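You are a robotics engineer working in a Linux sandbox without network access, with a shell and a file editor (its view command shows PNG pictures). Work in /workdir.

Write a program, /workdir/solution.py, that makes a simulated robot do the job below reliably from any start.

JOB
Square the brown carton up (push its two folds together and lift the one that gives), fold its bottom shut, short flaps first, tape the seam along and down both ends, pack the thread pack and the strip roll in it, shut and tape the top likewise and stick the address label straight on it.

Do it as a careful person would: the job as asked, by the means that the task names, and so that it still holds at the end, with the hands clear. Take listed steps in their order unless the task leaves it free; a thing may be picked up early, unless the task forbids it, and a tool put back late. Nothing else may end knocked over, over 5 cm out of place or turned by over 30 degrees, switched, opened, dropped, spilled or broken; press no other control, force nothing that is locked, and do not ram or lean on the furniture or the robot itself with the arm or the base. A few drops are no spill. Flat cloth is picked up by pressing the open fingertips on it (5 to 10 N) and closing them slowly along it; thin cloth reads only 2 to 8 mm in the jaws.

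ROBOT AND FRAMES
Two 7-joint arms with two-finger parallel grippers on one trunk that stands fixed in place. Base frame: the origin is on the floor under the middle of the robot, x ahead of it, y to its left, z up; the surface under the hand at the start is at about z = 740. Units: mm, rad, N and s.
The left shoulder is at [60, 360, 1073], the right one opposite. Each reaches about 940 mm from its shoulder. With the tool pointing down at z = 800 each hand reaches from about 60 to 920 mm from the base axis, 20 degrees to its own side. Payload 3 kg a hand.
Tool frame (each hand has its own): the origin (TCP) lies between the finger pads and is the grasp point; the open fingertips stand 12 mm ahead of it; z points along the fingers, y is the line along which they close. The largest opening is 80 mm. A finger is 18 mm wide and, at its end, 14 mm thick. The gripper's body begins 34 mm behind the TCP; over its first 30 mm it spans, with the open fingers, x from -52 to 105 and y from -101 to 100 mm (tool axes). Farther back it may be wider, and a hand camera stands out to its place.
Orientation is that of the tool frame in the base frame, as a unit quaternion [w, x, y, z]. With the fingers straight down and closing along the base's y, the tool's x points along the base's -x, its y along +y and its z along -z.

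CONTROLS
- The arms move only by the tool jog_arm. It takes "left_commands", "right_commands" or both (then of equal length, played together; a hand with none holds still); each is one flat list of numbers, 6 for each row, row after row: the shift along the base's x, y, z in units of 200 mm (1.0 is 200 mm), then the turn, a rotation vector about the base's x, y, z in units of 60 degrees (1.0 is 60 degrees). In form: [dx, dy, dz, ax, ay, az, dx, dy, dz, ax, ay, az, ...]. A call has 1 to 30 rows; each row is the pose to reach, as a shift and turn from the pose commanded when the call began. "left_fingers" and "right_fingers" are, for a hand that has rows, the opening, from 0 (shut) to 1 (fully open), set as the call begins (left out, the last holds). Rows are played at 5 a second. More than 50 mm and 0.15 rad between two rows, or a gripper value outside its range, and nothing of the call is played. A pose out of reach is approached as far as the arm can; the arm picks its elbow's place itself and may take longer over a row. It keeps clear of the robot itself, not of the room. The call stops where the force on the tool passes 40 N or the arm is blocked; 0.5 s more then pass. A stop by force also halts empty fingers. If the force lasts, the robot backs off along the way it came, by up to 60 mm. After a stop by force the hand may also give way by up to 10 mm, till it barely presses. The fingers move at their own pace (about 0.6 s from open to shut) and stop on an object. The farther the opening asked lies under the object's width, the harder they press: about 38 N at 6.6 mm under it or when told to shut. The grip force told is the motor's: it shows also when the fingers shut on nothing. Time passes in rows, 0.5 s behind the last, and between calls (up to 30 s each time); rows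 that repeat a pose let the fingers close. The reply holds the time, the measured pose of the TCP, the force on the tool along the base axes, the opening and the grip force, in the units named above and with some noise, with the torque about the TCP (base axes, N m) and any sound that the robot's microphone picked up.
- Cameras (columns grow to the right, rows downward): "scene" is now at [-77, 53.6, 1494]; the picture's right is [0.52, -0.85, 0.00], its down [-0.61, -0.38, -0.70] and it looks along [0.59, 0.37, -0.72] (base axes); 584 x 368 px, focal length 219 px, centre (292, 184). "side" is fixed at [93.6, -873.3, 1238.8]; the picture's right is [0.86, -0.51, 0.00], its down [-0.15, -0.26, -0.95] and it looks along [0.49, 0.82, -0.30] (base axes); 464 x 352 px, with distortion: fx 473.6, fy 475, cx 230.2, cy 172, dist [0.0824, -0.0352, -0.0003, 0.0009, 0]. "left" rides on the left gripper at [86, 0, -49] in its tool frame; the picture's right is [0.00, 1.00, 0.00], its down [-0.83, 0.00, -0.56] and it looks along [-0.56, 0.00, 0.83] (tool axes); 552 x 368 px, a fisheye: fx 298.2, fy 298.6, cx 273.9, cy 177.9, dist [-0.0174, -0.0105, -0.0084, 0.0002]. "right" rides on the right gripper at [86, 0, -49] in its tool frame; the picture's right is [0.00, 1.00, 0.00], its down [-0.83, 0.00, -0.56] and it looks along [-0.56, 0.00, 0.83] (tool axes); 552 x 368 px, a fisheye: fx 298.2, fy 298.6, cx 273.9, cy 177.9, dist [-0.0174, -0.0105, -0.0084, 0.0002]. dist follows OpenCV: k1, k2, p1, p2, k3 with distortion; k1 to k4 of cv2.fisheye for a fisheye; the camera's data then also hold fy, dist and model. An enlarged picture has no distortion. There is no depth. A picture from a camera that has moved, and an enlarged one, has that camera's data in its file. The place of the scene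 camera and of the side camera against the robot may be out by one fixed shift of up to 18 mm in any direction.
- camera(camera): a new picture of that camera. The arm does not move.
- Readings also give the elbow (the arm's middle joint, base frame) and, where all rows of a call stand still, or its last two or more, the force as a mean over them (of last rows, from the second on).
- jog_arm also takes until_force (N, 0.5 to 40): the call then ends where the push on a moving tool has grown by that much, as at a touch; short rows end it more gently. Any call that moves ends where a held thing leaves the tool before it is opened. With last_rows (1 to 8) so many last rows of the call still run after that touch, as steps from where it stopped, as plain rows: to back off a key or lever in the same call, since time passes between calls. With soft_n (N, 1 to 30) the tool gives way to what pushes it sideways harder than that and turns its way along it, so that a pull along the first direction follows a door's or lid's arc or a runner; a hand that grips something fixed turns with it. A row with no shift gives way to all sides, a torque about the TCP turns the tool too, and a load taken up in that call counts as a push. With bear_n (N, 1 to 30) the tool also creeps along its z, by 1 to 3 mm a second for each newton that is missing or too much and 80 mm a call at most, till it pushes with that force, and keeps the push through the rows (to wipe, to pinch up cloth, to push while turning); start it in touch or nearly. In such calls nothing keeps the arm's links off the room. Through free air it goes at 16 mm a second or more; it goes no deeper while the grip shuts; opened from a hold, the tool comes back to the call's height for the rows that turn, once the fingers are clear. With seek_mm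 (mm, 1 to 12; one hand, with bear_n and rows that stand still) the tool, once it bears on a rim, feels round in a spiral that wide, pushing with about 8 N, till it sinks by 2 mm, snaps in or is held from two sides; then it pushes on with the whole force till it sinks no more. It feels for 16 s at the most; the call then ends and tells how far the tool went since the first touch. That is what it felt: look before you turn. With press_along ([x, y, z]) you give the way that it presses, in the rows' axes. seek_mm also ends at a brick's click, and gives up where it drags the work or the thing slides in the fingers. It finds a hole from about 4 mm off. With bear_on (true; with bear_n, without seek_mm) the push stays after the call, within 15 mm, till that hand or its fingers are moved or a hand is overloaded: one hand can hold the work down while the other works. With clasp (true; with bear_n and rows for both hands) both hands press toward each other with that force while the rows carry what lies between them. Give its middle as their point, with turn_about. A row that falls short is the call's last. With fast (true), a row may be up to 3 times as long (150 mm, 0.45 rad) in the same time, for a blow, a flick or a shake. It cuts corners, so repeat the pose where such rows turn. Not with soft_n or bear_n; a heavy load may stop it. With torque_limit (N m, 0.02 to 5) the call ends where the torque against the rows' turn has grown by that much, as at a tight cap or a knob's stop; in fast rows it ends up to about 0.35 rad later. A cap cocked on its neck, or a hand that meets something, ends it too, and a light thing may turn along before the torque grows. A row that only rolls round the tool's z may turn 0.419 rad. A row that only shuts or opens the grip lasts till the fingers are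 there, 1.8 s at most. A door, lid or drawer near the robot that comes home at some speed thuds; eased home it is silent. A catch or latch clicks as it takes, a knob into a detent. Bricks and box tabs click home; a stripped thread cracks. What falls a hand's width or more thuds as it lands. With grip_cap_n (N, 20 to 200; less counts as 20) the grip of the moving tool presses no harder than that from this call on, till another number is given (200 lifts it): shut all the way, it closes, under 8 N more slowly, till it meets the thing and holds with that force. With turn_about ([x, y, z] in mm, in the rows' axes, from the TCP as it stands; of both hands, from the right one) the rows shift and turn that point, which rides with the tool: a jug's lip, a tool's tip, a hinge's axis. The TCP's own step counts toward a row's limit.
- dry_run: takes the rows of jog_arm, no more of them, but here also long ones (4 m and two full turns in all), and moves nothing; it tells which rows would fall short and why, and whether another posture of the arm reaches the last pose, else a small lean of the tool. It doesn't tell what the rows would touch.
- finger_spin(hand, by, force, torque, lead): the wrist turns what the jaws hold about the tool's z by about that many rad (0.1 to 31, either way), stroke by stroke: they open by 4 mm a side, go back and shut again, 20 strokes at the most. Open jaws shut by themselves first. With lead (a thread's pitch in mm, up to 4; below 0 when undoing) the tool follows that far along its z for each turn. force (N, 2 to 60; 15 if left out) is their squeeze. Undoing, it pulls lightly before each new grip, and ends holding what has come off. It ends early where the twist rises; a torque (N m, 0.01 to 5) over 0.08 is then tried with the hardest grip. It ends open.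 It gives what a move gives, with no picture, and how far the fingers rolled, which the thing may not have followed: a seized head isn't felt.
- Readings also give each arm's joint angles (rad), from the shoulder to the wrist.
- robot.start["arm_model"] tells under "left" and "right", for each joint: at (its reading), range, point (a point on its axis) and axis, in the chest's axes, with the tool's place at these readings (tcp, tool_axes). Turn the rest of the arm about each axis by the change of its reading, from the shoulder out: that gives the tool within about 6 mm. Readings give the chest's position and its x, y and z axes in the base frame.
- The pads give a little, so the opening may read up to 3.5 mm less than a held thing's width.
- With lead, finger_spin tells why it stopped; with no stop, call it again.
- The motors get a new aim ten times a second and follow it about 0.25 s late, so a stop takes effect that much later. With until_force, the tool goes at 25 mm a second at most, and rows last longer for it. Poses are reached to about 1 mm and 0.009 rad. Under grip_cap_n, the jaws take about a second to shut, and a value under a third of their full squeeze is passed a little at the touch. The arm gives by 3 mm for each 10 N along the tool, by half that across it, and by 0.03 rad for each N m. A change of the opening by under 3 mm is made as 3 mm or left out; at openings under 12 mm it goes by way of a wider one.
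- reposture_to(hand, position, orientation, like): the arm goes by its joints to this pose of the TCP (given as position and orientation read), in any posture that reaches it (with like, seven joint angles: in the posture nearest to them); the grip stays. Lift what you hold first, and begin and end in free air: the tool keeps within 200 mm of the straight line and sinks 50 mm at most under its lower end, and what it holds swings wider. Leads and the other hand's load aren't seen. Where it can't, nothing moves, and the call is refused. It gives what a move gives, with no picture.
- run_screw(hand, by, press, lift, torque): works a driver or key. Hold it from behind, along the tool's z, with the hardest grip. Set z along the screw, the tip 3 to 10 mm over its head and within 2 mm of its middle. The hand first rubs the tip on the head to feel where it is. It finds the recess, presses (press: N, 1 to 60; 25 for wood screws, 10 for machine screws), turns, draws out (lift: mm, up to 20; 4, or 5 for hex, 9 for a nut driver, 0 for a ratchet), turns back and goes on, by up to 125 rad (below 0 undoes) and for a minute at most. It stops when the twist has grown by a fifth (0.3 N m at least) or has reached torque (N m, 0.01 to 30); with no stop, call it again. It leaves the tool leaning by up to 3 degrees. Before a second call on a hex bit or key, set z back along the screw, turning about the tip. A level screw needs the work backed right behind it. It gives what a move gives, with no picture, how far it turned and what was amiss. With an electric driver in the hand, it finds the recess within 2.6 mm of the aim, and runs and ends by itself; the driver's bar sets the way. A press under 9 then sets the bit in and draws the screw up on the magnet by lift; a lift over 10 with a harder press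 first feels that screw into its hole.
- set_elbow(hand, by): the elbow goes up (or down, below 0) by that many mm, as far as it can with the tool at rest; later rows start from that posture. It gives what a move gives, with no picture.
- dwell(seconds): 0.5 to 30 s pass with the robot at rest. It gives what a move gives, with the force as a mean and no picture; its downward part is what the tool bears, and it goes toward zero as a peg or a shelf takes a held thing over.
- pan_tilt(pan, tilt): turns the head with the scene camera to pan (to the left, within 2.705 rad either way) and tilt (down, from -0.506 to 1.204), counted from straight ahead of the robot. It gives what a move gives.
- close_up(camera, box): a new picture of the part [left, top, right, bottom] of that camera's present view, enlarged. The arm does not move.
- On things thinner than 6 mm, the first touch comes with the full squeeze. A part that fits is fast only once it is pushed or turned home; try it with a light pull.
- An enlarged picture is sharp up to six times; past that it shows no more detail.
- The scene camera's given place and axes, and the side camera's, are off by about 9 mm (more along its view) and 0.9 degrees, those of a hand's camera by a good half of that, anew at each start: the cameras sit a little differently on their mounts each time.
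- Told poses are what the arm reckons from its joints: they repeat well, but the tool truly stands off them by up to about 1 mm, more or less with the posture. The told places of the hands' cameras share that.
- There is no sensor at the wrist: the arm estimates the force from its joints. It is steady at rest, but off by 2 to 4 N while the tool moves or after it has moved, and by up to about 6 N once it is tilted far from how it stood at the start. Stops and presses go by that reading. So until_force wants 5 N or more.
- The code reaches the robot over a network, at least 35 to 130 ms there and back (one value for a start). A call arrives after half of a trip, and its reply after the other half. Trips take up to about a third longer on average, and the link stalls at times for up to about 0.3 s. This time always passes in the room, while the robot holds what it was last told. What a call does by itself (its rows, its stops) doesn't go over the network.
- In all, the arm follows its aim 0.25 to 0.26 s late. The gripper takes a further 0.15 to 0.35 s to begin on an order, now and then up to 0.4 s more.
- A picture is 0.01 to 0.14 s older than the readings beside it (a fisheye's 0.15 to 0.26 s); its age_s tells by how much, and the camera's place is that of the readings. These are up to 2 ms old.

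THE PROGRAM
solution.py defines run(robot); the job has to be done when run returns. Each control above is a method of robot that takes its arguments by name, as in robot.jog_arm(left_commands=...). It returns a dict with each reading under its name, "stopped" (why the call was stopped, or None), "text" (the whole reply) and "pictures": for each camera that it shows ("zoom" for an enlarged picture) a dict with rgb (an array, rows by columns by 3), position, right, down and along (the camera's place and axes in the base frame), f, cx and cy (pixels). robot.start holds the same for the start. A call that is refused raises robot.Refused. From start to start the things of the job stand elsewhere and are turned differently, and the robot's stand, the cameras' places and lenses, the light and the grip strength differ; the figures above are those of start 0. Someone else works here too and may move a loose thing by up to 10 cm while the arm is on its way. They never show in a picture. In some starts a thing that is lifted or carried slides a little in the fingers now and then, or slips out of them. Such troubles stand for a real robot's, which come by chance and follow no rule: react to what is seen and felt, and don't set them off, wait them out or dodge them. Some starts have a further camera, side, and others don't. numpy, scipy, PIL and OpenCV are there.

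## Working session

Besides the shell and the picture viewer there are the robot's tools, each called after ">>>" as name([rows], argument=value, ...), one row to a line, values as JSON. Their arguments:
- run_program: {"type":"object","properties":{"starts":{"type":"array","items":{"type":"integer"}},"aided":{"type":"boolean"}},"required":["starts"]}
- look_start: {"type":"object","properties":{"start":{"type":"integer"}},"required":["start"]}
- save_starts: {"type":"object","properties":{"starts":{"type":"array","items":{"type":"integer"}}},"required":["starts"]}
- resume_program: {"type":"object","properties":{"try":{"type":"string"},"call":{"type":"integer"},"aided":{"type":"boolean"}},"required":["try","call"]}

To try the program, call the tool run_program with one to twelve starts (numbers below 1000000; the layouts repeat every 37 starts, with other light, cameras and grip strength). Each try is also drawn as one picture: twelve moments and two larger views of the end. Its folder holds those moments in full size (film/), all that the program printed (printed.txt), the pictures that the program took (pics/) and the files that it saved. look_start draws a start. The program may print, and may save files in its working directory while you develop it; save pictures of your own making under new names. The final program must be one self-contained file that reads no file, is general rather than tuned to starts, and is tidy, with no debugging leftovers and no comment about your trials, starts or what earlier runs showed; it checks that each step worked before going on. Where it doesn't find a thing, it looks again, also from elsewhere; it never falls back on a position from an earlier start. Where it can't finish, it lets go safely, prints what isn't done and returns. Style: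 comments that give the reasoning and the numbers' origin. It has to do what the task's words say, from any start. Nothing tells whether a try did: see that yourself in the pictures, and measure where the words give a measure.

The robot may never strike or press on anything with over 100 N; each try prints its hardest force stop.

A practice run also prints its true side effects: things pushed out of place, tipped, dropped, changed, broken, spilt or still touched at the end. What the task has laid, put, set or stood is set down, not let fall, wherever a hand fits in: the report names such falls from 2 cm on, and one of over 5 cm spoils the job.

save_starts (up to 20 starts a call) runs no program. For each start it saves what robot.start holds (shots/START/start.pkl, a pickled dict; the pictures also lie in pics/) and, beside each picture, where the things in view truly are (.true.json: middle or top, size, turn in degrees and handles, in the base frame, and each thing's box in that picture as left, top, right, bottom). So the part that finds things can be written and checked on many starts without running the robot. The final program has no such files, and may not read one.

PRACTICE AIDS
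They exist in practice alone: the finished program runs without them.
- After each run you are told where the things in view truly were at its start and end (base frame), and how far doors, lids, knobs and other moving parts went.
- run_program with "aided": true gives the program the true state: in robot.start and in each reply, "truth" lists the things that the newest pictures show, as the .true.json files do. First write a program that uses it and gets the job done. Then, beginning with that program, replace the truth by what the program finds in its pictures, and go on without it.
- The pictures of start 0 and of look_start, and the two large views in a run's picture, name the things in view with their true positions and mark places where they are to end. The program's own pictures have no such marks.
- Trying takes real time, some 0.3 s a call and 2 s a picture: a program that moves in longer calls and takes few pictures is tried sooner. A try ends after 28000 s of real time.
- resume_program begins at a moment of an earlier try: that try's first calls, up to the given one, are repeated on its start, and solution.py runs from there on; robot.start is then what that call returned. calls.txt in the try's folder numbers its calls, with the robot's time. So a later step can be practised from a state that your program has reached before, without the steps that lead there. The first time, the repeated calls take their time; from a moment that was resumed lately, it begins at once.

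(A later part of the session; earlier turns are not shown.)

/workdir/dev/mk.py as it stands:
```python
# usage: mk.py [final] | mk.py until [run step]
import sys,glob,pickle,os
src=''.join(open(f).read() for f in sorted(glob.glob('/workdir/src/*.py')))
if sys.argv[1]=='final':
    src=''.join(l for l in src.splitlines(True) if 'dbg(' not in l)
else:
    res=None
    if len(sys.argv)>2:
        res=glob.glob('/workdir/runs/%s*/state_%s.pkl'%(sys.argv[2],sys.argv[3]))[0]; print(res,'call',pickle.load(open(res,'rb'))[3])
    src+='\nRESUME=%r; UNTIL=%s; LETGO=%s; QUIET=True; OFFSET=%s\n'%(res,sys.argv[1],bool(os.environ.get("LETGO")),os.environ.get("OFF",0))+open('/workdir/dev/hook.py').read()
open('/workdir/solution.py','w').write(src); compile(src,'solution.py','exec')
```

```bash
cd /workdir; grep -v '^ *$' runs/129*/printed.txt | sed 's/np.float64//' | cut -c1-200
```

```text
  #298 roll (114.0, 10, -22) [ 0.2  0.6 -0.5] shift 0.3 L 172.0 [ 0.5 -0.7 -1.9] -0.07 22.1 1 
  #299 roll (110, 18.5, -20) [ 0.2 -0.4  0.3] shift 0.3 L 172.0 [ 1.4 -0.6 -3. ] -0.15 22.1 1 
  #300 roll (104, 18.5, -18) [-0.6  0.2  0.3] shift 0.3 L 172.0 [ 1.4 -0.2 -1.1] -0.19 22.1 1 
  #301 roll (98, 18.5, -17) [-1.4  0.2  0.4] shift 0.3 L 172.0 [ 0.4 -0.8 -2.2] -0.15 22.1 1 
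  #302 roll (92, 18.5, -15) [-0.9 -0.5  0.2] shift 0.3 L 172.0 [ 1.3 -1.  -3.2] -0.04 22.1 1 
  #303 roll (75, 12, -15) [0.9 0.1 3.2] shift 0.3 L 172.0 [ 0.8  0.7 10. ] 0.66 22.1 2 
  #307 roll (55, 12, 5) [2.3 0.8 1.7] shift 0.3 L 172.0 [ 2.2 -1.4  8.4] -0.09 22.1 1 
  #308 roll (10, 12, 12) [1.  0.7 0.1] shift -0.1 L 173.0 [ 2.4 -0.1  2.9] -0.08 22.1 3 
  #309 roll (-40, 12, 12) [1.1 0.  0.2] shift -0.1 L 173.1 [ 2.7 -1.   6.8] -0.13 22.1 5 
  #310 roll (-70, 12, 25) [-1.5  0.2 -1.1] shift -0.1 L 173.2 [ 2.1 -2.2  4.4] -0.42 22.1 7 
  #311 roll (-90, 12, 42) [-2.8 -0.  -2.7] shift -0.1 L 173.2 [ 1.9 -1.   2.7] -0.55 21.8 8 
  #315 hold [-3.6  0.2 15.4] 
  #316 roll (-101, 12, 45) [-3.4 -0.5 -3.1] shift -0.1 L 173.2 [-0.3 -0.9  1.9] -0.28 21.8 8 
  #318 roll (-122, -13, 62) [-0.8 -0.   0.1] shift -0.1 L 173.2 [ 1.1 -0.7 -2.8] 0.08 22.1 8 
  #319 roll (-112.0, -13, 62) [-1.3 -0.  -0.1] shift -2.1 L 173.2 [-7.4 -0.9 -1.7] 0.87 22.1 9 
  #320 roll (-112.0, -13, 62) [-0.1 -0.2 -0.3] shift -3.4 L 173.2 [-5.4 -0.5 -2.6] 0.84 22.1 9 
  #321 roll (-112.0, -42, 50) [1.6 0.6 1.4] shift -3.5 L 173.2 [-5.  -0.5 -2.3] 0.97 22.1 10 
  #322 roll (-112.0, -42, 46) [ 1.2 -0.   1.1] shift -3.5 L 173.2 [-2.1 -1.9 -2.6] 0.44 22.1 0 
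  #323 jog_arm heard: snap
  #323 roll (-112.0, -42, 42) [ 1.  -0.2  0.9] shift -3.5 L 173.2 [-3.2 -2.  -2.2] 0.56 22.1 0 
  #324 roll (-137.0, -42, 42) [-0.2  0.4 -0.4] shift -3.5 L 173.2 [ 1.9 -1.2 -2. ] 0.08 22.1 0 
  #331 jog_arm stopped in row 16 (right hand): the held thing left the tool; the commanded pose is now the measured one
  #333 SLIP right [ 522.4 -256.   898.2] [-0.6  0.1 -0.8] after 632.0 s
  #341 measured [451.9  58.6   0.5  90.   90.   59.7  58.1] 0.69 found [-2.3  0.3 -0.1] 
  #346 spot fallen tape gun [ 473.4 -275.   -15. ] lie0 tiltNone share 0.69 
  #350 spot fallen tape gun [ 472.4 -276.   -15. ] lie0 tiltNone share 0.69 
  #354 spot tape gun [ 472.4 -273.9  -16.6] lie0 tiltNone share 0.97 
  #358 spot tape gun [ 471.7 -273.2  -16.9] lie0 tiltNone share 0.96 
  #377 measured [452.3  58.7   0.5] 0.68 found [-1.5 -1.1 -0.1] 
  #383 tape [17 14 15 16 15 17 16 16 17 17 18 18 19 19 19 17 18 16 14 13 11  9  7  6  4  3  2  1  1  1  2  3  4  5  8 10 10 11 15] 
  #383 tape [20 20 20 19 18 17 17 18 18 18 18 18 18 18 18 19 18 19 18 18 18 18 17 17 18 18 18 17 18 17 18 17 18 18 18 17 17 17 13] 
  #383 tape [11 11  9  9  9  9  8  8  9  8  7] 
  #383 tape [19 19 18 18 18 17 17 17 17 17 17] 
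TAPED True
  #386 POSTURE right [0.37, 0.04, -0.19, 2.21, 0.01, 0.89, -3.65] [-0.059, 0.044, 0.244, 2.21, -0.019, 0.888, -3.643]
JOINTS [-0.634, -0.403, 0.827, 2.386, 0.333, 1.056, 1.564] [37.0, -267.9, 1386.0]
  #391 DRAW [790.  17. 846.] [ 0.9 -1.3  1.8]
DRAWN [790.2  -2.9 845.7]
EXP OK
                                                                                                                                                                                                        
```

```bash
cd /workdir && cp -r src /tmp/src_bak_7 && LETGO=1 python3 dev/mk.py 12
```

```text
(no output)
```

>>> run_program(starts=[4025,4027,4031,3997,3999,4002,4003,4005,4008,4010,4013,4016])

```text
start 4025: the program ran to its end; ended at 1294 s after 654 calls; force stops 0; side effects: none; picture: runs/130_start4025/film.png
truly, at the start (base frame, mm): thread pack middle [474.0, 315.0, 765.0], turned 138.0 degrees; brown carton inside top [746.0, 92.0, 813.0], turned 158.0 degrees; strip roll middle [669.0, 328.0, 765.0], turned 144.0 degrees; address label middle [760.0, 373.0, 815.0], turned -91.0 degrees; brown carton right top flap middle [545.0, 46.0, 744.0], turned to -0.0 degrees (shut 90.0, open 0.0); brown carton back top flap middle [572.0, 31.0, 751.0], turned to 0.0 degrees (shut 90.0, open 0.0); brown carton right wall middle [574.0, 118.0, 744.0], turned to 2.0 degrees (shut 90.0, open 0.0); brown carton back wall middle [602.0, 107.0, 751.0], turned to 178.0 degrees (shut 90.0, open 0.0); label feeder middle [786.0, 373.0, 777.0], turned -91.0 degrees; brown carton front top flap middle [702.0, -20.0, 742.0], turned to 0.0 degrees (shut 90.0, open 0.0); brown carton right bottom flap middle [603.0, 190.0, 744.0], turned to -0.0 degrees (shut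 90.0, open 0.0); brown carton back bottom flap middle [632.0, 183.0, 751.0], turned to 0.0 degrees (shut 90.0, open 0.0); brown carton left top flap middle [731.0, -28.0, 748.0], turned to 0.0 degrees (shut 90.0, open 0.0)
truly, at the end (base frame, mm): brown carton middle [451.0, 133.0, 787.0], turned 0.0 degrees; thread pack middle [492.0, 71.0, 772.0], turned -180.0 degrees; brown carton inside top [451.0, 61.0, 748.0], turned 0.0 degrees; strip roll middle [409.0, 48.0, 772.0], turned -27.0 degrees; address label middle [442.0, 90.0, 835.0], turned -90.0 degrees; brown carton front top flap middle [451.0, 97.0, 833.0], turned to 90.3 degrees (shut 90.0, open 0.0); brown carton left top flap middle [386.0, 61.0, 829.0], turned to 89.9 degrees (shut 90.0, open 0.0); brown carton right top flap middle [518.0, 61.0, 829.0], turned to 89.9 degrees (shut 90.0, open 0.0); brown carton back top flap middle [453.0, 25.0, 833.0], turned to 90.2 degrees (shut 90.0, open 0.0); brown carton left wall middle [350.0, 61.0, 787.0], turned to 89.3 degrees (shut 90.0, open 0.0); brown carton right wall middle [554.0, 61.0, 787.0], turned to 89.3 degrees (shut 90.0, open 0.0); brown carton left bottom flap middle [386.0, 61.0, 745.0], turned to 89.7 degrees (shut 90.0, open 0.0)
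truly, parts that move: brown carton right top flap turns from 90 (shut) to 0 (open) degrees: -0 at the start, -0.1 to 112.1 on the way, 89.9 at the end; brown carton back top flap turns from 90 (shut) to 0 (open) degrees: 0 at the start, -98.4 to 90.3 on the way, 90.2 at the end; brown carton right wall turns from 90 (shut) to 0 (open) degrees: 2 at the start, 2 to 134.3 on the way, 89.3 at the end; brown carton back wall turns from 90 (shut) to 0 (open) degrees: 178 at the start, 45.7 to 178 on the way, 90.7 at the end; brown carton front top flap turns from 90 (shut) to 0 (open) degrees: 0 at the start, -98.3 to 90.3 on the way, 90.3 at the end; brown carton right bottom flap turns from 90 (shut) to 0 (open) degrees: -0 at the start, -0 to 166.6 on the way, 89.9 at the end; brown carton back bottom flap turns from 90 (shut) to 0 (open) degrees: 0 at the start, 0 to 90.6 on the way, 90 at the end; brown carton left top flap turns from 90 (shut) to 0 (open) degrees: 0 at the start, 0 to 111.8 on the way, 89.9 at the end
                                                                                                                                                                                                                                                                                                                                                                                                                                                                                                                                                                                                                                                                                                                                                                                                                                                                                                                                                                                                                                                                                                                                                                                                                                                                                                                                                                                                                   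                                                                                                                                                                                                                                                                                                                                                                                                                                                                                                                                                                                                                                                                                                                                                                                                                                                                                                                                                                                                                                                                                                                                                                END @ 654 ey 395

start 4027: the program ran to its end; ended at 1229 s after 622 calls; force stops 0; side effects: none; picture: runs/130_start4027/film.png
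truly, at the start (base frame, mm): thread pack middle [691.0, 377.0, 765.0], turned 1.0 degrees; brown carton inside top [639.0, 144.0, 813.0], turned -141.0 degrees; strip roll middle [476.0, 244.0, 765.0], turned 136.0 degrees; address label middle [838.0, 356.0, 815.0], turned -60.0 degrees; brown carton left bottom flap middle [638.0, 192.0, 748.0], turned to 0.0 degrees (shut 90.0, open 0.0); brown carton front bottom flap middle [612.0, 176.0, 742.0], turned to 0.0 degrees (shut 90.0, open 0.0); brown carton right wall middle [532.0, 5.0, 744.0], turned to 2.0 degrees (shut 90.0, open 0.0); brown carton back bottom flap middle [504.0, 87.0, 751.0], turned to 0.0 degrees (shut 90.0, open 0.0); brown carton right bottom flap middle [483.0, 65.0, 744.0], turned to -0.0 degrees (shut 90.0, open 0.0); brown carton back wall middle [556.0, 24.0, 751.0], turned to 178.0 degrees (shut 90.0, open 0.0); brown carton right top flap middle [582.0, -55.0, 744.0], turned to -0.0 degrees (shut 90.0, open 0.0); brown carton back top flap middle [608.0, -39.0, 751.0], turned to 0.0 degrees (shut 90.0, open 0.0); brown carton left wall middle [687.0, 132.0, 748.0], turned to 2.0 degrees (shut 90.0, open 0.0); label feeder middle [861.0, 369.0, 777.0], turned -60.0 degrees
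truly, at the end (base frame, mm): brown carton middle [450.0, 135.0, 787.0], turned 0.0 degrees; thread pack middle [491.0, 74.0, 772.0], turned 1.0 degrees; brown carton inside top [450.0, 63.0, 748.0], turned 0.0 degrees; strip roll middle [409.0, 52.0, 772.0], turned -14.0 degrees; address label middle [436.0, 94.0, 835.0], turned -89.0 degrees; brown carton front top flap middle [450.0, 99.0, 833.0], turned to 90.2 degrees (shut 90.0, open 0.0); brown carton left top flap middle [385.0, 63.0, 829.0], turned to 89.9 degrees (shut 90.0, open 0.0); brown carton right top flap middle [518.0, 63.0, 829.0], turned to 89.9 degrees (shut 90.0, open 0.0); brown carton back top flap middle [453.0, 27.0, 833.0], turned to 90.2 degrees (shut 90.0, open 0.0); brown carton left wall middle [350.0, 62.0, 787.0], turned to 89.0 degrees (shut 90.0, open 0.0); brown carton right wall middle [554.0, 64.0, 787.0], turned to 89.0 degrees (shut 90.0, open 0.0); brown carton left bottom flap middle [385.0, 63.0, 745.0], turned to 89.7 degrees (shut 90.0, open 0.0)
truly, parts that move: brown carton left bottom flap turns from 90 (shut) to 0 (open) degrees: 0 at the start, 0 to 169.8 on the way, 89.7 at the end; brown carton front bottom flap turns from 90 (shut) to 0 (open) degrees: 0 at the start, 0 to 90.5 on the way, 90 at the end; brown carton right wall turns from 90 (shut) to 0 (open) degrees: 2 at the start, 2 to 134.6 on the way, 89 at the end; brown carton back bottom flap turns from 90 (shut) to 0 (open) degrees: 0 at the start, -0.2 to 90.6 on the way, 90 at the end; brown carton right bottom flap turns from 90 (shut) to 0 (open) degrees: -0 at the start, -0 to 162.7 on the way, 89.7 at the end; brown carton back wall turns from 90 (shut) to 0 (open) degrees: 178 at the start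, 45.4 to 178 on the way, 91 at the end; brown carton right top flap turns from 90 (shut) to 0 (open) degrees: -0 at the start, -0.1 to 112.3 on the way, 89.9 at the end; brown carton back top flap turns from 90 (shut) to 0 (open) degrees: 0 at the start, -97.9 to 90.3 on the way, 90.2 at the end
                                                                                                                                                                                                                                                                                                                                                                                                                                                                                                                                                                                                                                                                                                                                                                                                                                                                                                                                                                                                                                                                                                                                                                                                                                                                                                                                                                                                                                                                                                                                                                                                                                                                                                                                                                                                                                                                                                                                                                                                                                                                                                                                                                                      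                                                                                                                                                                                                                                                                                                                                                                                             END @ 622 ey 360

start 4031: the program ran to its end; ended at 1349 s after 698 calls; force stops 1, the hardest at 40 N; side effects: none; picture: runs/130_start4031/film.png
truly, at the start (base frame, mm): brown carton middle [633.0, -5.0, 742.0], turned -67.0 degrees; thread pack middle [647.0, 423.0, 765.0], turned 77.0 degrees; brown carton inside top [596.0, -20.0, 813.0], turned -67.0 degrees; strip roll middle [466.0, 188.0, 765.0], turned -87.0 degrees; address label middle [759.0, 256.0, 815.0], turned -89.0 degrees; brown carton back bottom flap middle [612.0, -166.0, 751.0], turned to 0.0 degrees (shut 90.0, open 0.0); brown carton right bottom flap middle [627.0, -192.0, 744.0], turned to -0.0 degrees (shut 90.0, open 0.0); brown carton back wall middle [687.0, -134.0, 751.0], turned to 178.0 degrees (shut 90.0, open 0.0); brown carton right wall middle [698.0, -162.0, 744.0], turned to 2.0 degrees (shut 90.0, open 0.0); brown carton back top flap middle [762.0, -103.0, 751.0], turned to 0.0 degrees (shut 90.0, open 0.0); brown carton right top flap middle [770.0, -132.0, 744.0], turned to -0.0 degrees (shut 90.0, open 0.0); brown carton front bottom flap middle [558.0, -36.0, 742.0], turned to 0.0 degrees (shut 90.0, open 0.0); brown carton left bottom flap middle [550.0, -7.0, 748.0], turned to 0.0 degrees (shut 90.0, open 0.0); brown carton left wall middle [621.0, 23.0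, 748.0], turned to 2.0 degrees (shut 90.0, open 0.0); red tape gun middle [818.0, -366.0, 769.0], turned 1.0 degrees; brown carton front top flap middle [708.0, 26.0, 742.0], turned to 0.0 degrees (shut 90.0, open 0.0)
truly, at the end (base frame, mm): brown carton middle [447.0, 133.0, 787.0], turned 1.0 degrees; thread pack middle [485.0, 72.0, 772.0], turned 4.0 degrees; brown carton inside top [448.0, 61.0, 748.0], turned 1.0 degrees; strip roll middle [406.0, 49.0, 772.0], turned 117.0 degrees; address label middle [431.0, 89.0, 835.0], turned -89.0 degrees; brown carton front top flap middle [447.0, 97.0, 833.0], turned to 90.3 degrees (shut 90.0, open 0.0); brown carton left top flap middle [382.0, 61.0, 829.0], turned to 89.9 degrees (shut 90.0, open 0.0); brown carton right top flap middle [515.0, 62.0, 829.0], turned to 89.9 degrees (shut 90.0, open 0.0); brown carton back top flap middle [450.0, 25.0, 833.0], turned to 90.2 degrees (shut 90.0, open 0.0); brown carton left wall middle [347.0, 60.0, 787.0], turned to 89.3 degrees (shut 90.0, open 0.0); brown carton front bottom flap middle [447.0, 97.0, 742.0], turned to 90.0 degrees (shut 90.0, open 0.0); brown carton right wall middle [550.0, 62.0, 787.0], turned to 89.3 degrees (shut 90.0, open 0.0); brown carton left bottom flap middle [382.0, 61.0, 745.0], turned to 89.7 degrees (shut 90.0, open 0.0)
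truly, parts that move: brown carton back bottom flap turns from 90 (shut) to 0 (open) degrees: 0 at the start, -0.1 to 90.5 on the way, 90 at the end; brown carton right bottom flap turns from 90 (shut) to 0 (open) degrees: -0 at the start, -0 to 162 on the way, 89.7 at the end; brown carton back wall turns from 90 (shut) to 0 (open) degrees: 178 at the start, 45.8 to 178 on the way, 90.7 at the end; brown carton right wall turns from 90 (shut) to 0 (open) degrees: 2 at the start, 2 to 134.2 on the way, 89.3 at the end; brown carton back top flap turns from 90 (shut) to 0 (open) degrees: 0 at the start, -97.5 to 90.3 on the way, 90.2 at the end; brown carton right top flap turns from 90 (shut) to 0 (open) degrees: -0 at the start, -0 to 112.7 on the way, 89.9 at the end; brown carton front bottom flap turns from 90 (shut) to 0 (open) degrees: 0 at the start, 0 to 90.5 on the way, 90 at the end; brown carton left bottom flap turns from 90 (shut) to 0 (open) degrees: 0 at the start, 0 to 169.4 on the way, 89.7 at the end
                                                                                                                                                                                                                                                                                                                                                                                                                                                                                                                                                                                                                                                                                                                                                                                                                                                                                                                                                                                                                                                                                                                                                                                                                                                                                                                                                                                                                    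                                                                                                                                                                                                                                                                                                                                                                                                                                                                                                                                                                                                                                                                                                                                                                                                                                                                                                                                                                                                                                                                                                                                                               END @ 698 ey 361

start 3997: the program ran to its end; ended at 1213 s after 640 calls; force stops 0; side effects: none; picture: runs/130_start3997/film.png
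truly, at the start (base frame, mm): brown carton middle [630.0, 64.0, 742.0], turned -107.0 degrees; thread pack middle [607.0, 349.0, 765.0], turned -176.0 degrees; brown carton inside top [592.0, 75.0, 813.0], turned -107.0 degrees; strip roll middle [660.0, 248.0, 765.0], turned -144.0 degrees; address label middle [892.0, 237.0, 815.0], turned -88.0 degrees; brown carton back bottom flap middle [511.0, -47.0, 751.0], turned to 0.0 degrees (shut 90.0, open 0.0); brown carton back wall middle [589.0, -70.0, 751.0], turned to 178.0 degrees (shut 90.0, open 0.0); brown carton front bottom flap middle [552.0, 87.0, 742.0], turned to 0.0 degrees (shut 90.0, open 0.0); brown carton left bottom flap middle [564.0, 115.0, 748.0], turned to 0.0 degrees (shut 90.0, open 0.0); brown carton back top flap middle [667.0, -94.0, 751.0], turned to 0.0 degrees (shut 90.0, open 0.0); brown carton left wall middle [638.0, 92.0, 748.0], turned to 2.0 degrees (shut 90.0, open 0.0); brown carton front top flap middle [707.0, 40.0, 742.0], turned to 0.0 degrees (shut 90.0, open 0.0)
truly, at the end (base frame, mm): brown carton middle [448.0, 137.0, 787.0], turned 1.0 degrees; thread pack middle [489.0, 77.0, 772.0], turned -179.0 degrees; brown carton inside top [450.0, 65.0, 748.0], turned 1.0 degrees; strip roll middle [405.0, 53.0, 772.0], turned 66.0 degrees; address label middle [436.0, 95.0, 835.0], turned -89.0 degrees; brown carton front top flap middle [449.0, 101.0, 833.0], turned to 90.2 degrees (shut 90.0, open 0.0); brown carton left top flap middle [384.0, 64.0, 829.0], turned to 89.9 degrees (shut 90.0, open 0.0); brown carton right top flap middle [517.0, 66.0, 829.0], turned to 89.9 degrees (shut 90.0, open 0.0); brown carton back top flap middle [452.0, 29.0, 833.0],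 turned to 90.2 degrees (shut 90.0, open 0.0); brown carton left wall middle [349.0, 63.0, 787.0], turned to 89.3 degrees (shut 90.0, open 0.0); brown carton front bottom flap middle [449.0, 101.0, 742.0], turned to 90.0 degrees (shut 90.0, open 0.0); brown carton right wall middle [552.0, 66.0, 787.0], turned to 89.3 degrees (shut 90.0, open 0.0); brown carton left bottom flap middle [384.0, 64.0, 745.0], turned to 89.7 degrees (shut 90.0, open 0.0)
truly, parts that move: brown carton back bottom flap turns from 90 (shut) to 0 (open) degrees: 0 at the start, 0 to 90.6 on the way, 90 at the end; brown carton back wall turns from 90 (shut) to 0 (open) degrees: 178 at the start, 46.1 to 178 on the way, 90.7 at the end; brown carton front bottom flap turns from 90 (shut) to 0 (open) degrees: 0 at the start, 0 to 90.6 on the way, 90 at the end; brown carton left bottom flap turns from 90 (shut) to 0 (open) degrees: 0 at the start, 0 to 166.9 on the way, 89.7 at the end; brown carton back top flap turns from 90 (shut) to 0 (open) degrees: 0 at the start, -98.1 to 90.3 on the way, 90.2 at the end; brown carton left wall turns from 90 (shut) to 0 (open) degrees: 2 at the start, 2 to 133.9 on the way, 89.3 at the end; brown carton front top flap turns from 90 (shut) to 0 (open) degrees: 0 at the start, -97.7 to 90.3 on the way, 90.2 at the end; brown carton right bottom flap turns from 90 (shut) to 0 (open) degrees: -0 at the start, -0 to 165.9 on the way, 89.9 at the end
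                                                                                                                                                                                                                                                                                                                                                                                                                                                                                                                                                                                                                                                                                                                                                                                                                                                                                                                                                                                                                                                                                                                                                                                                                                                                                                                                                                                                                                                                                                                                                                                                                                                                                                                                                                                                                                                                                                                                                                                                                                                                                                                                                                                                                                                                                                                                                                                                                                                                                                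                                                                                   END @ 640 ey 362

start 3999: the program ran to its end; ended at 1241 s after 630 calls; force stops 0; side effects: none; picture: runs/130_start3999/film.png
truly, at the start (base frame, mm): brown carton middle [644.0, 91.0, 742.0], turned -67.0 degrees; thread pack middle [578.0, 353.0, 765.0], turned 93.0 degrees; brown carton inside top [608.0, 76.0, 813.0], turned -67.0 degrees; strip roll middle [729.0, 386.0, 765.0], turned -108.0 degrees; address label middle [921.0, 322.0, 815.0], turned -112.0 degrees; brown carton front bottom flap middle [569.0, 59.0, 742.0], turned to 0.0 degrees (shut 90.0, open 0.0); brown carton back bottom flap middle [624.0, -69.0, 751.0], turned to 0.0 degrees (shut 90.0, open 0.0); brown carton left bottom flap middle [561.0, 89.0, 748.0], turned to 0.0 degrees (shut 90.0, open 0.0); brown carton right bottom flap middle [640.0, -96.0, 744.0], turned to -0.0 degrees (shut 90.0, open 0.0); brown carton left wall middle [632.0, 119.0, 748.0], turned to 2.0 degrees (shut 90.0, open 0.0); brown carton back wall middle [699.0, -37.0, 751.0], turned to 178.0 degrees (shut 90.0, open 0.0)
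truly, at the end (base frame, mm): brown carton middle [450.0, 134.0, 787.0], turned 0.0 degrees; thread pack middle [491.0, 74.0, 772.0], turned 180.0 degrees; brown carton inside top [450.0, 62.0, 748.0], turned 0.0 degrees; strip roll middle [407.0, 51.0, 772.0], turned 87.0 degrees; address label middle [437.0, 92.0, 835.0], turned -90.0 degrees; brown carton front top flap middle [450.0, 98.0, 833.0], turned to 90.3 degrees (shut 90.0, open 0.0); brown carton left top flap middle [385.0, 62.0, 829.0], turned to 89.9 degrees (shut 90.0, open 0.0); brown carton right top flap middle [517.0, 62.0, 829.0], turned to 89.9 degrees (shut 90.0, open 0.0); brown carton back top flap middle [451.0, 26.0, 833.0], turned to 90.2 degrees (shut 90.0, open 0.0); brown carton left wall middle [349.0, 61.0, 787.0], turned to 89.7 degrees (shut 90.0, open 0.0); brown carton front bottom flap middle [450.0, 98.0, 742.0], turned to 90.0 degrees (shut 90.0, open 0.0); brown carton left bottom flap middle [385.0, 62.0, 745.0], turned to 89.7 degrees (shut 90.0, open 0.0)
truly, parts that move: brown carton front bottom flap turns from 90 (shut) to 0 (open) degrees: 0 at the start, 0 to 90.6 on the way, 90 at the end; brown carton back bottom flap turns from 90 (shut) to 0 (open) degrees: 0 at the start, -0.2 to 90.6 on the way, 90 at the end; brown carton left bottom flap turns from 90 (shut) to 0 (open) degrees: 0 at the start, 0 to 167.3 on the way, 89.7 at the end; brown carton right bottom flap turns from 90 (shut) to 0 (open) degrees: -0 at the start, -0 to 164.6 on the way, 89.7 at the end; brown carton left wall turns from 90 (shut) to 0 (open) degrees: 2 at the start, 2 to 134.6 on the way, 89.7 at the end; brown carton back wall turns from 90 (shut) to 0 (open) degrees: 178 at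 the start, 45.4 to 178 on the way, 90.3 at the end; brown carton left top flap turns from 90 (shut) to 0 (open) degrees: 0 at the start, 0 to 110.2 on the way, 89.9 at the end; brown carton front top flap turns from 90 (shut) to 0 (open) degrees: 0 at the start, -97 to 90.3 on the way, 90.3 at the end
                                                                                                                                                                                                                                                                                                                                                                                                                                                                                                                                                                                                                                                                                                                                                                                                                                                                                                                                                                                                                                                                                                                                                                                                                                                                                                                                                                                                                                                                                                                                                                                                                                                                                                                                                                                                                                                                                                                                                                                                                                                                                                                                                                                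                                                                                                                                                                                                                                                                                                                                                                                                   END @ 630 ey 380

start 4002: the program ran to its end; ended at 1159 s after 588 calls; force stops 0; side effects: none; picture: runs/130_start4002/film.png
truly, at the start (base frame, mm): thread pack middle [636.0, 417.0, 765.0], turned -1.0 degrees; brown carton inside top [651.0, 139.0, 813.0], turned -102.0 degrees; strip roll middle [675.0, 326.0, 765.0], turned 137.0 degrees; address label middle [808.0, 402.0, 815.0], turned -103.0 degrees; brown carton back bottom flap middle [581.0, 11.0, 751.0], turned to 0.0 degrees (shut 90.0, open 0.0); brown carton right bottom flap middle [579.0, -20.0, 744.0], turned to -0.0 degrees (shut 90.0, open 0.0); brown carton back wall middle [661.0, -6.0, 751.0], turned to 178.0 degrees (shut 90.0, open 0.0); red tape gun middle [638.0, -219.0, 769.0], turned 5.0 degrees; brown carton front bottom flap middle [610.0, 147.0, 742.0], turned to 0.0 degrees (shut 90.0, open 0.0); brown carton back top flap middle [740.0, -23.0, 751.0], turned to 0.0 degrees (shut 90.0, open 0.0); brown carton left bottom flap middle [620.0, 176.0, 748.0], turned to 0.0 degrees (shut 90.0, open 0.0); brown carton left wall middle [696.0, 160.0, 748.0], turned to 2.0 degrees (shut 90.0, open 0.0); brown carton front top flap middle [769.0, 114.0, 742.0], turned to 0.0 degrees (shut 90.0, open 0.0); brown carton left top flap middle [772.0, 144.0, 748.0], turned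 to 0.0 degrees (shut 90.0, open 0.0)
truly, at the end (base frame, mm): brown carton middle [441.0, 134.0, 787.0], turned 0.0 degrees; thread pack middle [483.0, 74.0, 772.0], turned -1.0 degrees; brown carton inside top [441.0, 62.0, 748.0], turned 0.0 degrees; strip roll middle [400.0, 52.0, 772.0], turned -31.0 degrees; address label middle [430.0, 91.0, 835.0], turned -90.0 degrees; brown carton front top flap middle [441.0, 98.0, 833.0], turned to 90.3 degrees (shut 90.0, open 0.0); brown carton left top flap middle [376.0, 63.0, 829.0], turned to 89.9 degrees (shut 90.0, open 0.0); brown carton back top flap middle [443.0, 26.0, 833.0], turned to 90.2 degrees (shut 90.0, open 0.0); brown carton left wall middle [340.0, 63.0, 787.0], turned to 89.2 degrees (shut 90.0, open 0.0); brown carton front bottom flap middle [441.0, 98.0, 742.0], turned to 90.0 degrees (shut 90.0, open 0.0); red tape gun middle [642.0, -218.0, 769.0], turned 5.0 degrees; brown carton right wall middle [544.0, 62.0, 787.0], turned to 89.2 degrees (shut 90.0, open 0.0); brown carton left bottom flap middle [376.0, 63.0, 745.0], turned to 89.7 degrees (shut 90.0, open 0.0)
truly, parts that move: brown carton back bottom flap turns from 90 (shut) to 0 (open) degrees: 0 at the start, -0.1 to 90.5 on the way, 90 at the end; brown carton right bottom flap turns from 90 (shut) to 0 (open) degrees: -0 at the start, -0 to 161.1 on the way, 89.9 at the end; brown carton back wall turns from 90 (shut) to 0 (open) degrees: 178 at the start, 45.3 to 178 on the way, 90.8 at the end; brown carton front bottom flap turns from 90 (shut) to 0 (open) degrees: 0 at the start, 0 to 90.5 on the way, 90 at the end; brown carton back top flap turns from 90 (shut) to 0 (open) degrees: 0 at the start, -97.1 to 90.3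 on the way, 90.2 at the end; brown carton left bottom flap turns from 90 (shut) to 0 (open) degrees: 0 at the start, 0 to 171 on the way, 89.7 at the end; brown carton left wall turns from 90 (shut) to 0 (open) degrees: 2 at the start, 2 to 134.7 on the way, 89.2 at the end; brown carton front top flap turns from 90 (shut) to 0 (open) degrees: 0 at the start, -97.8 to 90.3 on the way, 90.3 at the end
                                                                                                                                                                                                                                                                                                                                                                                                                                                                                                                                                                                                                                                                                                                                                                                                                                                                                                                                                                                                                                                                                                                                                                                                                                                                                                                                                                                                                                                                                                                                                                                                                                                                                                                                                                                                                                                                                                                                                                                                                                                                           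                                                                                                                                                                                                                                                                                                                                                                                                                                                                                                        END @ 588 ey 409

start 4003: the program ran to its end; ended at 1377 s after 714 calls; force stops 0; side effects: none; picture: runs/130_start4003/film.png
truly, at the start (base frame, mm): thread pack middle [599.0, 278.0, 765.0], turned -176.0 degrees; brown carton inside top [641.0, 4.0, 813.0], turned 163.0 degrees; strip roll middle [729.0, 147.0, 765.0], turned 163.0 degrees; address label middle [881.0, 262.0, 815.0], turned -99.0 degrees; brown carton left top flap middle [636.0, -117.0, 748.0], turned to 0.0 degrees (shut 90.0, open 0.0); brown carton front top flap middle [606.0, -112.0, 742.0], turned to 0.0 degrees (shut 90.0, open 0.0); red tape gun middle [642.0, -349.0, 769.0], turned 31.0 degrees; brown carton left wall middle [658.0, -43.0, 748.0], turned to 2.0 degrees (shut 90.0, open 0.0); brown carton back top flap middle [472.0, -72.0, 751.0], turned to 0.0 degrees (shut 90.0, open 0.0); brown carton right top flap middle [444.0, -59.0, 744.0], turned to -0.0 degrees (shut 90.0, open 0.0); brown carton back wall middle [495.0, 6.0, 751.0], turned to 178.0 degrees (shut 90.0, open 0.0); brown carton left bottom flap middle [680.0, 32.0, 748.0], turned to 0.0 degrees (shut 90.0, open 0.0); brown carton front bottom flap middle [653.0, 44.0, 742.0], turned to 0.0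 degrees (shut 90.0, open 0.0); brown carton back bottom flap middle [519.0, 84.0, 751.0], turned to 0.0 degrees (shut 90.0, open 0.0); carton leaflet middle [955.0, -115.0, 873.0], turned -100.0 degrees; label feeder middle [907.0, 258.0, 777.0], turned -99.0 degrees
truly, at the end (base frame, mm): brown carton middle [449.0, 130.0, 787.0], turned 1.0 degrees; thread pack middle [491.0, 68.0, 772.0], turned -179.0 degrees; brown carton inside top [450.0, 59.0, 748.0], turned 1.0 degrees; strip roll middle [409.0, 47.0, 772.0], turned -1.0 degrees; address label middle [434.0, 87.0, 835.0], turned -89.0 degrees; brown carton front top flap middle [449.0, 95.0, 833.0], turned to 90.2 degrees (shut 90.0, open 0.0); brown carton left top flap middle [384.0, 58.0, 829.0], turned to 89.9 degrees (shut 90.0, open 0.0); red tape gun middle [643.0, -349.0, 769.0], turned 31.0 degrees; brown carton right top flap middle [516.0, 59.0, 829.0], turned to 89.9 degrees (shut 90.0, open 0.0); brown carton back top flap middle [451.0, 23.0, 833.0], turned to 90.2 degrees (shut 90.0, open 0.0); brown carton left wall middle [348.0, 57.0, 787.0], turned to 89.4 degrees (shut 90.0, open 0.0); brown carton front bottom flap middle [449.0, 95.0, 742.0], turned to 90.0 degrees (shut 90.0, open 0.0)
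truly, parts that move: brown carton left top flap turns from 90 (shut) to 0 (open) degrees: 0 at the start, 0 to 109.7 on the way, 89.9 at the end; brown carton front top flap turns from 90 (shut) to 0 (open) degrees: 0 at the start, -98.5 to 90.3 on the way, 90.2 at the end; brown carton left wall turns from 90 (shut) to 0 (open) degrees: 2 at the start, 2 to 134.5 on the way, 89.4 at the end; brown carton back top flap turns from 90 (shut) to 0 (open) degrees: 0 at the start, -98.2 to 90.3 on the way, 90.2 at the end; brown carton right top flap turns from 90 (shut) to 0 (open) degrees: -0 at the start, -0.1 to 112.8 on the way, 89.9 at the end; brown carton back wall turns from 90 (shut) to 0 (open) degrees: 178 at the start, 45.5 to 178 on the way, 90.6 at the end; brown carton left bottom flap turns from 90 (shut) to 0 (open) degrees: 0 at the start, 0 to 167.3 on the way, 89.7 at the end; brown carton front bottom flap turns from 90 (shut) to 0 (open) degrees: 0 at the start, 0 to 90.5 on the way, 90 at the end
                                                                                                                                                                                                                                                                                                                                                                                                                                                                                                                                                                                                                                                                                                                                                                                                                                                                                                                                                                                                                                                                                                                                                                                                                                                                                                                                                                                                                      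                                                                                                                                                                                                                                                                                                                                                                                                                                                                                                                                                                                                                                                                                                                                                                                                                                                                                                                                                                                                                                                                                                                                                             END @ 713 ey 388

start 4005: the program ran to its end; ended at 1155 s after 577 calls; force stops 0; side effects: none; picture: runs/130_start4005/film.png
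truly, at the start (base frame, mm): thread pack middle [598.0, 415.0, 765.0], turned -64.0 degrees; brown carton inside top [508.0, 215.0, 813.0], turned -128.0 degrees; strip roll middle [784.0, 158.0, 765.0], turned 47.0 degrees; address label middle [845.0, 320.0, 815.0], turned -108.0 degrees; brown carton back top flap middle [518.0, 30.0, 751.0], turned to 0.0 degrees (shut 90.0, open 0.0); brown carton back wall middle [453.0, 80.0, 751.0], turned to 178.0 degrees (shut 90.0, open 0.0); brown carton front top flap middle [603.0, 141.0, 742.0], turned to 0.0 degrees (shut 90.0, open 0.0); brown carton left top flap middle [619.0, 167.0, 748.0], turned to 0.0 degrees (shut 90.0, open 0.0); brown carton left bottom flap middle [496.0, 262.0, 748.0], turned to 0.0 degrees (shut 90.0, open 0.0); brown carton left wall middle [557.0, 214.0, 748.0], turned to 2.0 degrees (shut 90.0, open 0.0); brown carton front bottom flap middle [474.0, 240.0, 742.0], turned to 0.0 degrees (shut 90.0, open 0.0); brown carton back bottom flap middle [389.0, 130.0, 751.0], turned to 0.0 degrees (shut 90.0, open 0.0); red tape gun middle [654.0, -271.0, 769.0], turned 11.0 degrees; carton leaflet middle [942.0, -10.0, 873.0], turned -91.0 degrees
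truly, at the end (base frame, mm): brown carton middle [450.0, 133.0, 787.0], turned 0.0 degrees; thread pack middle [491.0, 72.0, 772.0], turned 0.0 degrees; brown carton inside top [450.0, 61.0, 748.0], turned 0.0 degrees; strip roll middle [409.0, 49.0, 772.0], turned -118.0 degrees; address label middle [434.0, 91.0, 835.0], turned -90.0 degrees; brown carton front top flap middle [450.0, 97.0, 833.0], turned to 90.3 degrees (shut 90.0, open 0.0); brown carton left top flap middle [385.0, 61.0, 829.0], turned to 89.9 degrees (shut 90.0, open 0.0); brown carton right top flap middle [517.0, 61.0, 829.0], turned to 89.9 degrees (shut 90.0, open 0.0); brown carton back top flap middle [451.0, 25.0, 833.0], turned to 90.2 degrees (shut 90.0, open 0.0); brown carton left wall middle [349.0, 60.0, 787.0], turned to 89.7 degrees (shut 90.0, open 0.0); red tape gun middle [658.0, -271.0, 769.0], turned 11.0 degrees; brown carton front bottom flap middle [450.0, 97.0, 742.0], turned to 90.0 degrees (shut 90.0, open 0.0); brown carton right wall middle [553.0, 61.0, 787.0], turned to 89.7 degrees (shut 90.0, open 0.0); brown carton left bottom flap middle [385.0, 61.0, 745.0], turned to 89.7 degrees (shut 90.0, open 0.0)
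truly, parts that move: brown carton back top flap turns from 90 (shut) to 0 (open) degrees: 0 at the start, -97.9 to 90.3 on the way, 90.2 at the end; brown carton back wall turns from 90 (shut) to 0 (open) degrees: 178 at the start, 45.9 to 178 on the way, 90.3 at the end; brown carton front top flap turns from 90 (shut) to 0 (open) degrees: 0 at the start, -98.1 to 90.3 on the way, 90.3 at the end; brown carton left top flap turns from 90 (shut) to 0 (open) degrees: 0 at the start, 0 to 110.7 on the way, 89.9 at the end; brown carton left bottom flap turns from 90 (shut) to 0 (open) degrees: 0 at the start, 0 to 166.5 on the way, 89.7 at the end; brown carton left wall turns from 90 (shut) to 0 (open) degrees: 2 at the start, 2 to 134.1 on the way, 89.7 at the end; brown carton front bottom flap turns from 90 (shut) to 0 (open) degrees: 0 at the start, 0 to 90.6 on the way, 90 at the end; brown carton back bottom flap turns from 90 (shut) to 0 (open) degrees: 0 at the start, 0 to 90.6 on the way, 90 at the end
                                                                                                                                                                                                                                                                                                                                                                                                                                                                                                                                                                                                                                                                                                                                                                                                                                                                                                                                                                                                                                                                                                                                                                                                                                                                                                                                                                                                                           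                                                                                                                                                                                                                                                                                                                                                                                                                                                                                                                                                                                                                                                                                                                                                                                                                                                                                                                                                                                                                                                                                                                                                        END @ 577 ey 377

start 4008: the program ran to its end; ended at 1176 s after 623 calls; force stops 0; side effects: none; picture: runs/130_start4008/film.png
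truly, at the start (base frame, mm): thread pack middle [553.0, 395.0, 765.0], turned 39.0 degrees; brown carton inside top [679.0, 103.0, 813.0], turned -120.0 degrees; strip roll middle [732.0, 265.0, 765.0], turned 20.0 degrees; address label middle [896.0, 324.0, 815.0], turned -112.0 degrees; brown carton right bottom flap middle [560.0, -24.0, 744.0], turned to -0.0 degrees (shut 90.0, open 0.0); brown carton back bottom flap middle [572.0, 4.0, 751.0], turned to 0.0 degrees (shut 90.0, open 0.0); brown carton left bottom flap middle [661.0, 148.0, 748.0], turned to 0.0 degrees (shut 90.0, open 0.0); brown carton back wall middle [642.0, -37.0, 751.0], turned to 178.0 degrees (shut 90.0, open 0.0); brown carton front bottom flap middle [643.0, 124.0, 742.0], turned to 0.0 degrees (shut 90.0, open 0.0); brown carton left wall middle [728.0, 109.0, 748.0], turned to 2.0 degrees (shut 90.0, open 0.0); brown carton back top flap middle [712.0, -79.0, 751.0], turned to 0.0 degrees (shut 90.0, open 0.0)
truly, at the end (base frame, mm): brown carton middle [455.0, 134.0, 787.0], turned 1.0 degrees; thread pack middle [496.0, 73.0, 772.0], turned 1.0 degrees; strip roll middle [416.0, 50.0, 772.0], turned -143.0 degrees; address label middle [442.0, 91.0, 835.0], turned -89.0 degrees; brown carton front top flap middle [456.0, 98.0, 833.0], turned to 90.2 degrees (shut 90.0, open 0.0); brown carton left top flap middle [391.0, 61.0, 829.0], turned to 89.9 degrees (shut 90.0, open 0.0); brown carton back top flap middle [458.0, 26.0, 833.0], turned to 90.2 degrees (shut 90.0, open 0.0); brown carton left wall middle [355.0, 60.0, 787.0], turned to 89.4 degrees (shut 90.0, open 0.0); brown carton front bottom flap middle [456.0, 98.0, 742.0], turned to 90.0 degrees (shut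 90.0, open 0.0); brown carton left bottom flap middle [391.0, 61.0, 745.0], turned to 89.7 degrees (shut 90.0, open 0.0)
truly, parts that move: brown carton right bottom flap turns from 90 (shut) to 0 (open) degrees: -0 at the start, -0 to 171.2 on the way, 89.9 at the end; brown carton back bottom flap turns from 90 (shut) to 0 (open) degrees: 0 at the start, -0.1 to 90.7 on the way, 90 at the end; brown carton left bottom flap turns from 90 (shut) to 0 (open) degrees: 0 at the start, 0 to 160.6 on the way, 89.7 at the end; brown carton back wall turns from 90 (shut) to 0 (open) degrees: 178 at the start, 45.5 to 178 on the way, 90.6 at the end; brown carton front bottom flap turns from 90 (shut) to 0 (open) degrees: 0 at the start, 0 to 90.4 on the way, 90 at the end; brown carton left wall turns from 90 (shut) to 0 (open) degrees: 2 at the start, 2 to 134.5 on the way, 89.4 at the end; brown carton back top flap turns from 90 (shut) to 0 (open) degrees: 0 at the start, -98.1 to 90.3 on the way, 90.2 at the end; brown carton right wall turns from 90 (shut) to 0 (open) degrees: 2 at the start, 2 to 134.5 on the way, 89.4 at the end
                                                                                                                                                                                                                                                                                                                                                                                                                                                                                                                                                                                                                                                                                                                                                                                                                                                                                                                                                                                                                                                                                                                                                                                                                                                                                               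                                                                                                                                                                                                                                                                                                                                                                                                                                                                                                                                                                                                                                                                                                                                                                                                                                                                                                                                                                                                                                                                                                                                                                                                                                                                                    END @ 623 ey 378

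start 4010: the program ran to its end; ended at 1223 s after 647 calls; force stops 0; side effects: none; picture: runs/130_start4010/film.png
truly, at the start (base frame, mm): brown carton middle [636.0, 53.0, 742.0], turned -67.0 degrees; thread pack middle [633.0, 261.0, 765.0], turned 146.0 degrees; brown carton inside top [600.0, 37.0, 813.0], turned -67.0 degrees; strip roll middle [535.0, 391.0, 765.0], turned -3.0 degrees; address label middle [789.0, 267.0, 815.0], turned -63.0 degrees; brown carton left bottom flap middle [553.0, 51.0, 748.0], turned to 0.0 degrees (shut 90.0, open 0.0); brown carton front bottom flap middle [561.0, 21.0, 742.0], turned to 0.0 degrees (shut 90.0, open 0.0); brown carton back bottom flap middle [615.0, -108.0, 751.0], turned to 0.0 degrees (shut 90.0, open 0.0); brown carton right bottom flap middle [630.0, -134.0, 744.0], turned to -0.0 degrees (shut 90.0, open 0.0); brown carton left wall middle [625.0, 81.0, 748.0], turned to 2.0 degrees (shut 90.0, open 0.0); brown carton back wall middle [690.0, -76.0, 751.0], turned to 178.0 degrees (shut 90.0, open 0.0); brown carton right wall middle [702.0, -104.0, 744.0], turned to 2.0 degrees (shut 90.0, open 0.0); brown carton left top flap middle [696.0, 110.0, 748.0], turned to 0.0 degrees (shut 90.0, open 0.0); brown carton front top flap middle [711.0, 84.0, 742.0], turned to 0.0 degrees (shut 90.0, open 0.0); brown carton back top flap middle [765.0, -45.0, 751.0], turned to 0.0 degrees (shut 90.0, open 0.0); brown carton right top flap middle [773.0, -74.0, 744.0], turned to -0.0 degrees (shut 90.0, open 0.0)
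truly, at the end (base frame, mm): brown carton middle [448.0, 136.0, 787.0], turned 1.0 degrees; thread pack middle [489.0, 74.0, 772.0], turned -179.0 degrees; brown carton inside top [450.0, 64.0, 748.0], turned 1.0 degrees; strip roll middle [406.0, 52.0, 772.0], turned 114.0 degrees; address label middle [435.0, 94.0, 835.0], turned -88.0 degrees; brown carton front top flap middle [449.0, 100.0, 833.0], turned to 90.3 degrees (shut 90.0, open 0.0); brown carton left top flap middle [384.0, 63.0, 829.0], turned to 89.9 degrees (shut 90.0, open 0.0); brown carton right top flap middle [517.0, 65.0, 829.0], turned to 89.9 degrees (shut 90.0, open 0.0); brown carton back top flap middle [452.0, 28.0, 833.0], turned to 90.2 degrees (shut 90.0, open 0.0); brown carton left wall middle [349.0, 62.0, 787.0], turned to 89.3 degrees (shut 90.0, open 0.0); brown carton front bottom flap middle [449.0, 100.0, 742.0], turned to 90.0 degrees (shut 90.0, open 0.0); brown carton right wall middle [552.0, 66.0, 787.0], turned to 89.3 degrees (shut 90.0, open 0.0); brown carton left bottom flap middle [384.0, 63.0, 745.0], turned to 89.7 degrees (shut 90.0, open 0.0)
truly, parts that move: brown carton left bottom flap turns from 90 (shut) to 0 (open) degrees: 0 at the start, 0 to 169.6 on the way, 89.7 at the end; brown carton front bottom flap turns from 90 (shut) to 0 (open) degrees: 0 at the start, 0 to 90.6 on the way, 90 at the end; brown carton back bottom flap turns from 90 (shut) to 0 (open) degrees: 0 at the start, -0.1 to 90.5 on the way, 90 at the end; brown carton right bottom flap turns from 90 (shut) to 0 (open) degrees: -0 at the start, -0 to 161.3 on the way, 89.7 at the end; brown carton left wall turns from 90 (shut) to 0 (open) degrees: 2 at the start, 2 to 134.1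 on the way, 89.3 at the end; brown carton back wall turns from 90 (shut) to 0 (open) degrees: 178 at the start, 45.9 to 178 on the way, 90.7 at the end; brown carton right wall turns from 90 (shut) to 0 (open) degrees: 2 at the start, 2 to 134.1 on the way, 89.3 at the end; brown carton left top flap turns from 90 (shut) to 0 (open) degrees: 0 at the start, 0 to 112.2 on the way, 89.9 at the end
                                                                                                                                                                                                                                                                                                                                                                                                                                                                                                                                                                                                                                                                                                                                                                                                                                                                                                                                                                                                                                                                                                                                                                                                                                                                                                                                                                                                                                                                                                                                                                                                                                                                                                                                                                                                                                                                                                                                                                                                                                                                                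                                                                                                                                                                                                                                                                                                                                                                                                                                                                                                   END @ 647 ey 361

start 4013: the program ran to its end; ended at 1197 s after 615 calls; force stops 0; side effects: none; picture: runs/130_start4013/film.png
truly, at the start (base frame, mm): thread pack middle [649.0, 334.0, 765.0], turned -62.0 degrees; brown carton inside top [515.0, 83.0, 813.0], turned -135.0 degrees; strip roll middle [526.0, 283.0, 765.0], turned 119.0 degrees; address label middle [778.0, 250.0, 815.0], turned -75.0 degrees; brown carton back top flap middle [501.0, -101.0, 751.0], turned to 0.0 degrees (shut 90.0, open 0.0); brown carton back wall middle [444.0, -44.0, 751.0], turned to 178.0 degrees (shut 90.0, open 0.0); brown carton right top flap middle [477.0, -120.0, 744.0], turned to -0.0 degrees (shut 90.0, open 0.0); brown carton right wall middle [422.0, -65.0, 744.0], turned to 2.0 degrees (shut 90.0, open 0.0); brown carton back bottom flap middle [386.0, 14.0, 751.0], turned to 0.0 degrees (shut 90.0, open 0.0); brown carton right bottom flap middle [368.0, -10.0, 744.0], turned to -0.0 degrees (shut 90.0, open 0.0); brown carton front top flap middle [600.0, -2.0, 742.0], turned to 0.0 degrees (shut 90.0, open 0.0); brown carton left top flap middle [619.0, 22.0, 748.0], turned to 0.0 degrees (shut 90.0, open 0.0); brown carton left wall middle [564.0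, 76.0, 748.0], turned to 2.0 degrees (shut 90.0, open 0.0); brown carton front bottom flap middle [485.0, 113.0, 742.0], turned to 0.0 degrees (shut 90.0, open 0.0); brown carton left bottom flap middle [509.0, 131.0, 748.0], turned to 0.0 degrees (shut 90.0, open 0.0); red tape gun middle [599.0, -334.0, 769.0], turned -3.0 degrees
truly, at the end (base frame, mm): brown carton middle [448.0, 137.0, 787.0], turned 0.0 degrees; thread pack middle [489.0, 78.0, 772.0], turned 1.0 degrees; brown carton inside top [448.0, 65.0, 748.0], turned 0.0 degrees; strip roll middle [404.0, 54.0, 772.0], turned -32.0 degrees; address label middle [431.0, 94.0, 835.0], turned -90.0 degrees; brown carton front top flap middle [448.0, 101.0, 833.0], turned to 90.2 degrees (shut 90.0, open 0.0); red tape gun middle [600.0, -333.0, 769.0], turned -2.0 degrees; brown carton left top flap middle [383.0, 66.0, 829.0], turned to 89.9 degrees (shut 90.0, open 0.0); brown carton right top flap middle [515.0, 64.0, 829.0], turned to 89.9 degrees (shut 90.0, open 0.0); brown carton back top flap middle [450.0, 29.0, 833.0], turned to 90.2 degrees (shut 90.0, open 0.0); brown carton left wall middle [347.0, 65.0, 787.0], turned to 89.0 degrees (shut 90.0, open 0.0); brown carton right wall middle [551.0, 65.0, 787.0], turned to 89.0 degrees (shut 90.0, open 0.0); brown carton left bottom flap middle [383.0, 66.0, 745.0], turned to 89.7 degrees (shut 90.0, open 0.0)
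truly, parts that move: brown carton back top flap turns from 90 (shut) to 0 (open) degrees: 0 at the start, -97.7 to 90.4 on the way, 90.2 at the end; brown carton back wall turns from 90 (shut) to 0 (open) degrees: 178 at the start, 46.3 to 178 on the way, 91 at the end; brown carton right top flap turns from 90 (shut) to 0 (open) degrees: -0 at the start, -0.1 to 112.7 on the way, 89.9 at the end; brown carton right wall turns from 90 (shut) to 0 (open) degrees: 2 at the start, 2 to 133.7 on the way, 89 at the end; brown carton back bottom flap turns from 90 (shut) to 0 (open) degrees: 0 at the start, 0 to 90.6 on the way, 90 at the end; brown carton right bottom flap turns from 90 (shut) to 0 (open) degrees: -0 at the start, -0 to 159 on the way, 89.7 at the end; brown carton front top flap turns from 90 (shut) to 0 (open) degrees: 0 at the start, -97.9 to 90.3 on the way, 90.2 at the end; brown carton left top flap turns from 90 (shut) to 0 (open) degrees: 0 at the start, 0 to 110.9 on the way, 89.9 at the end
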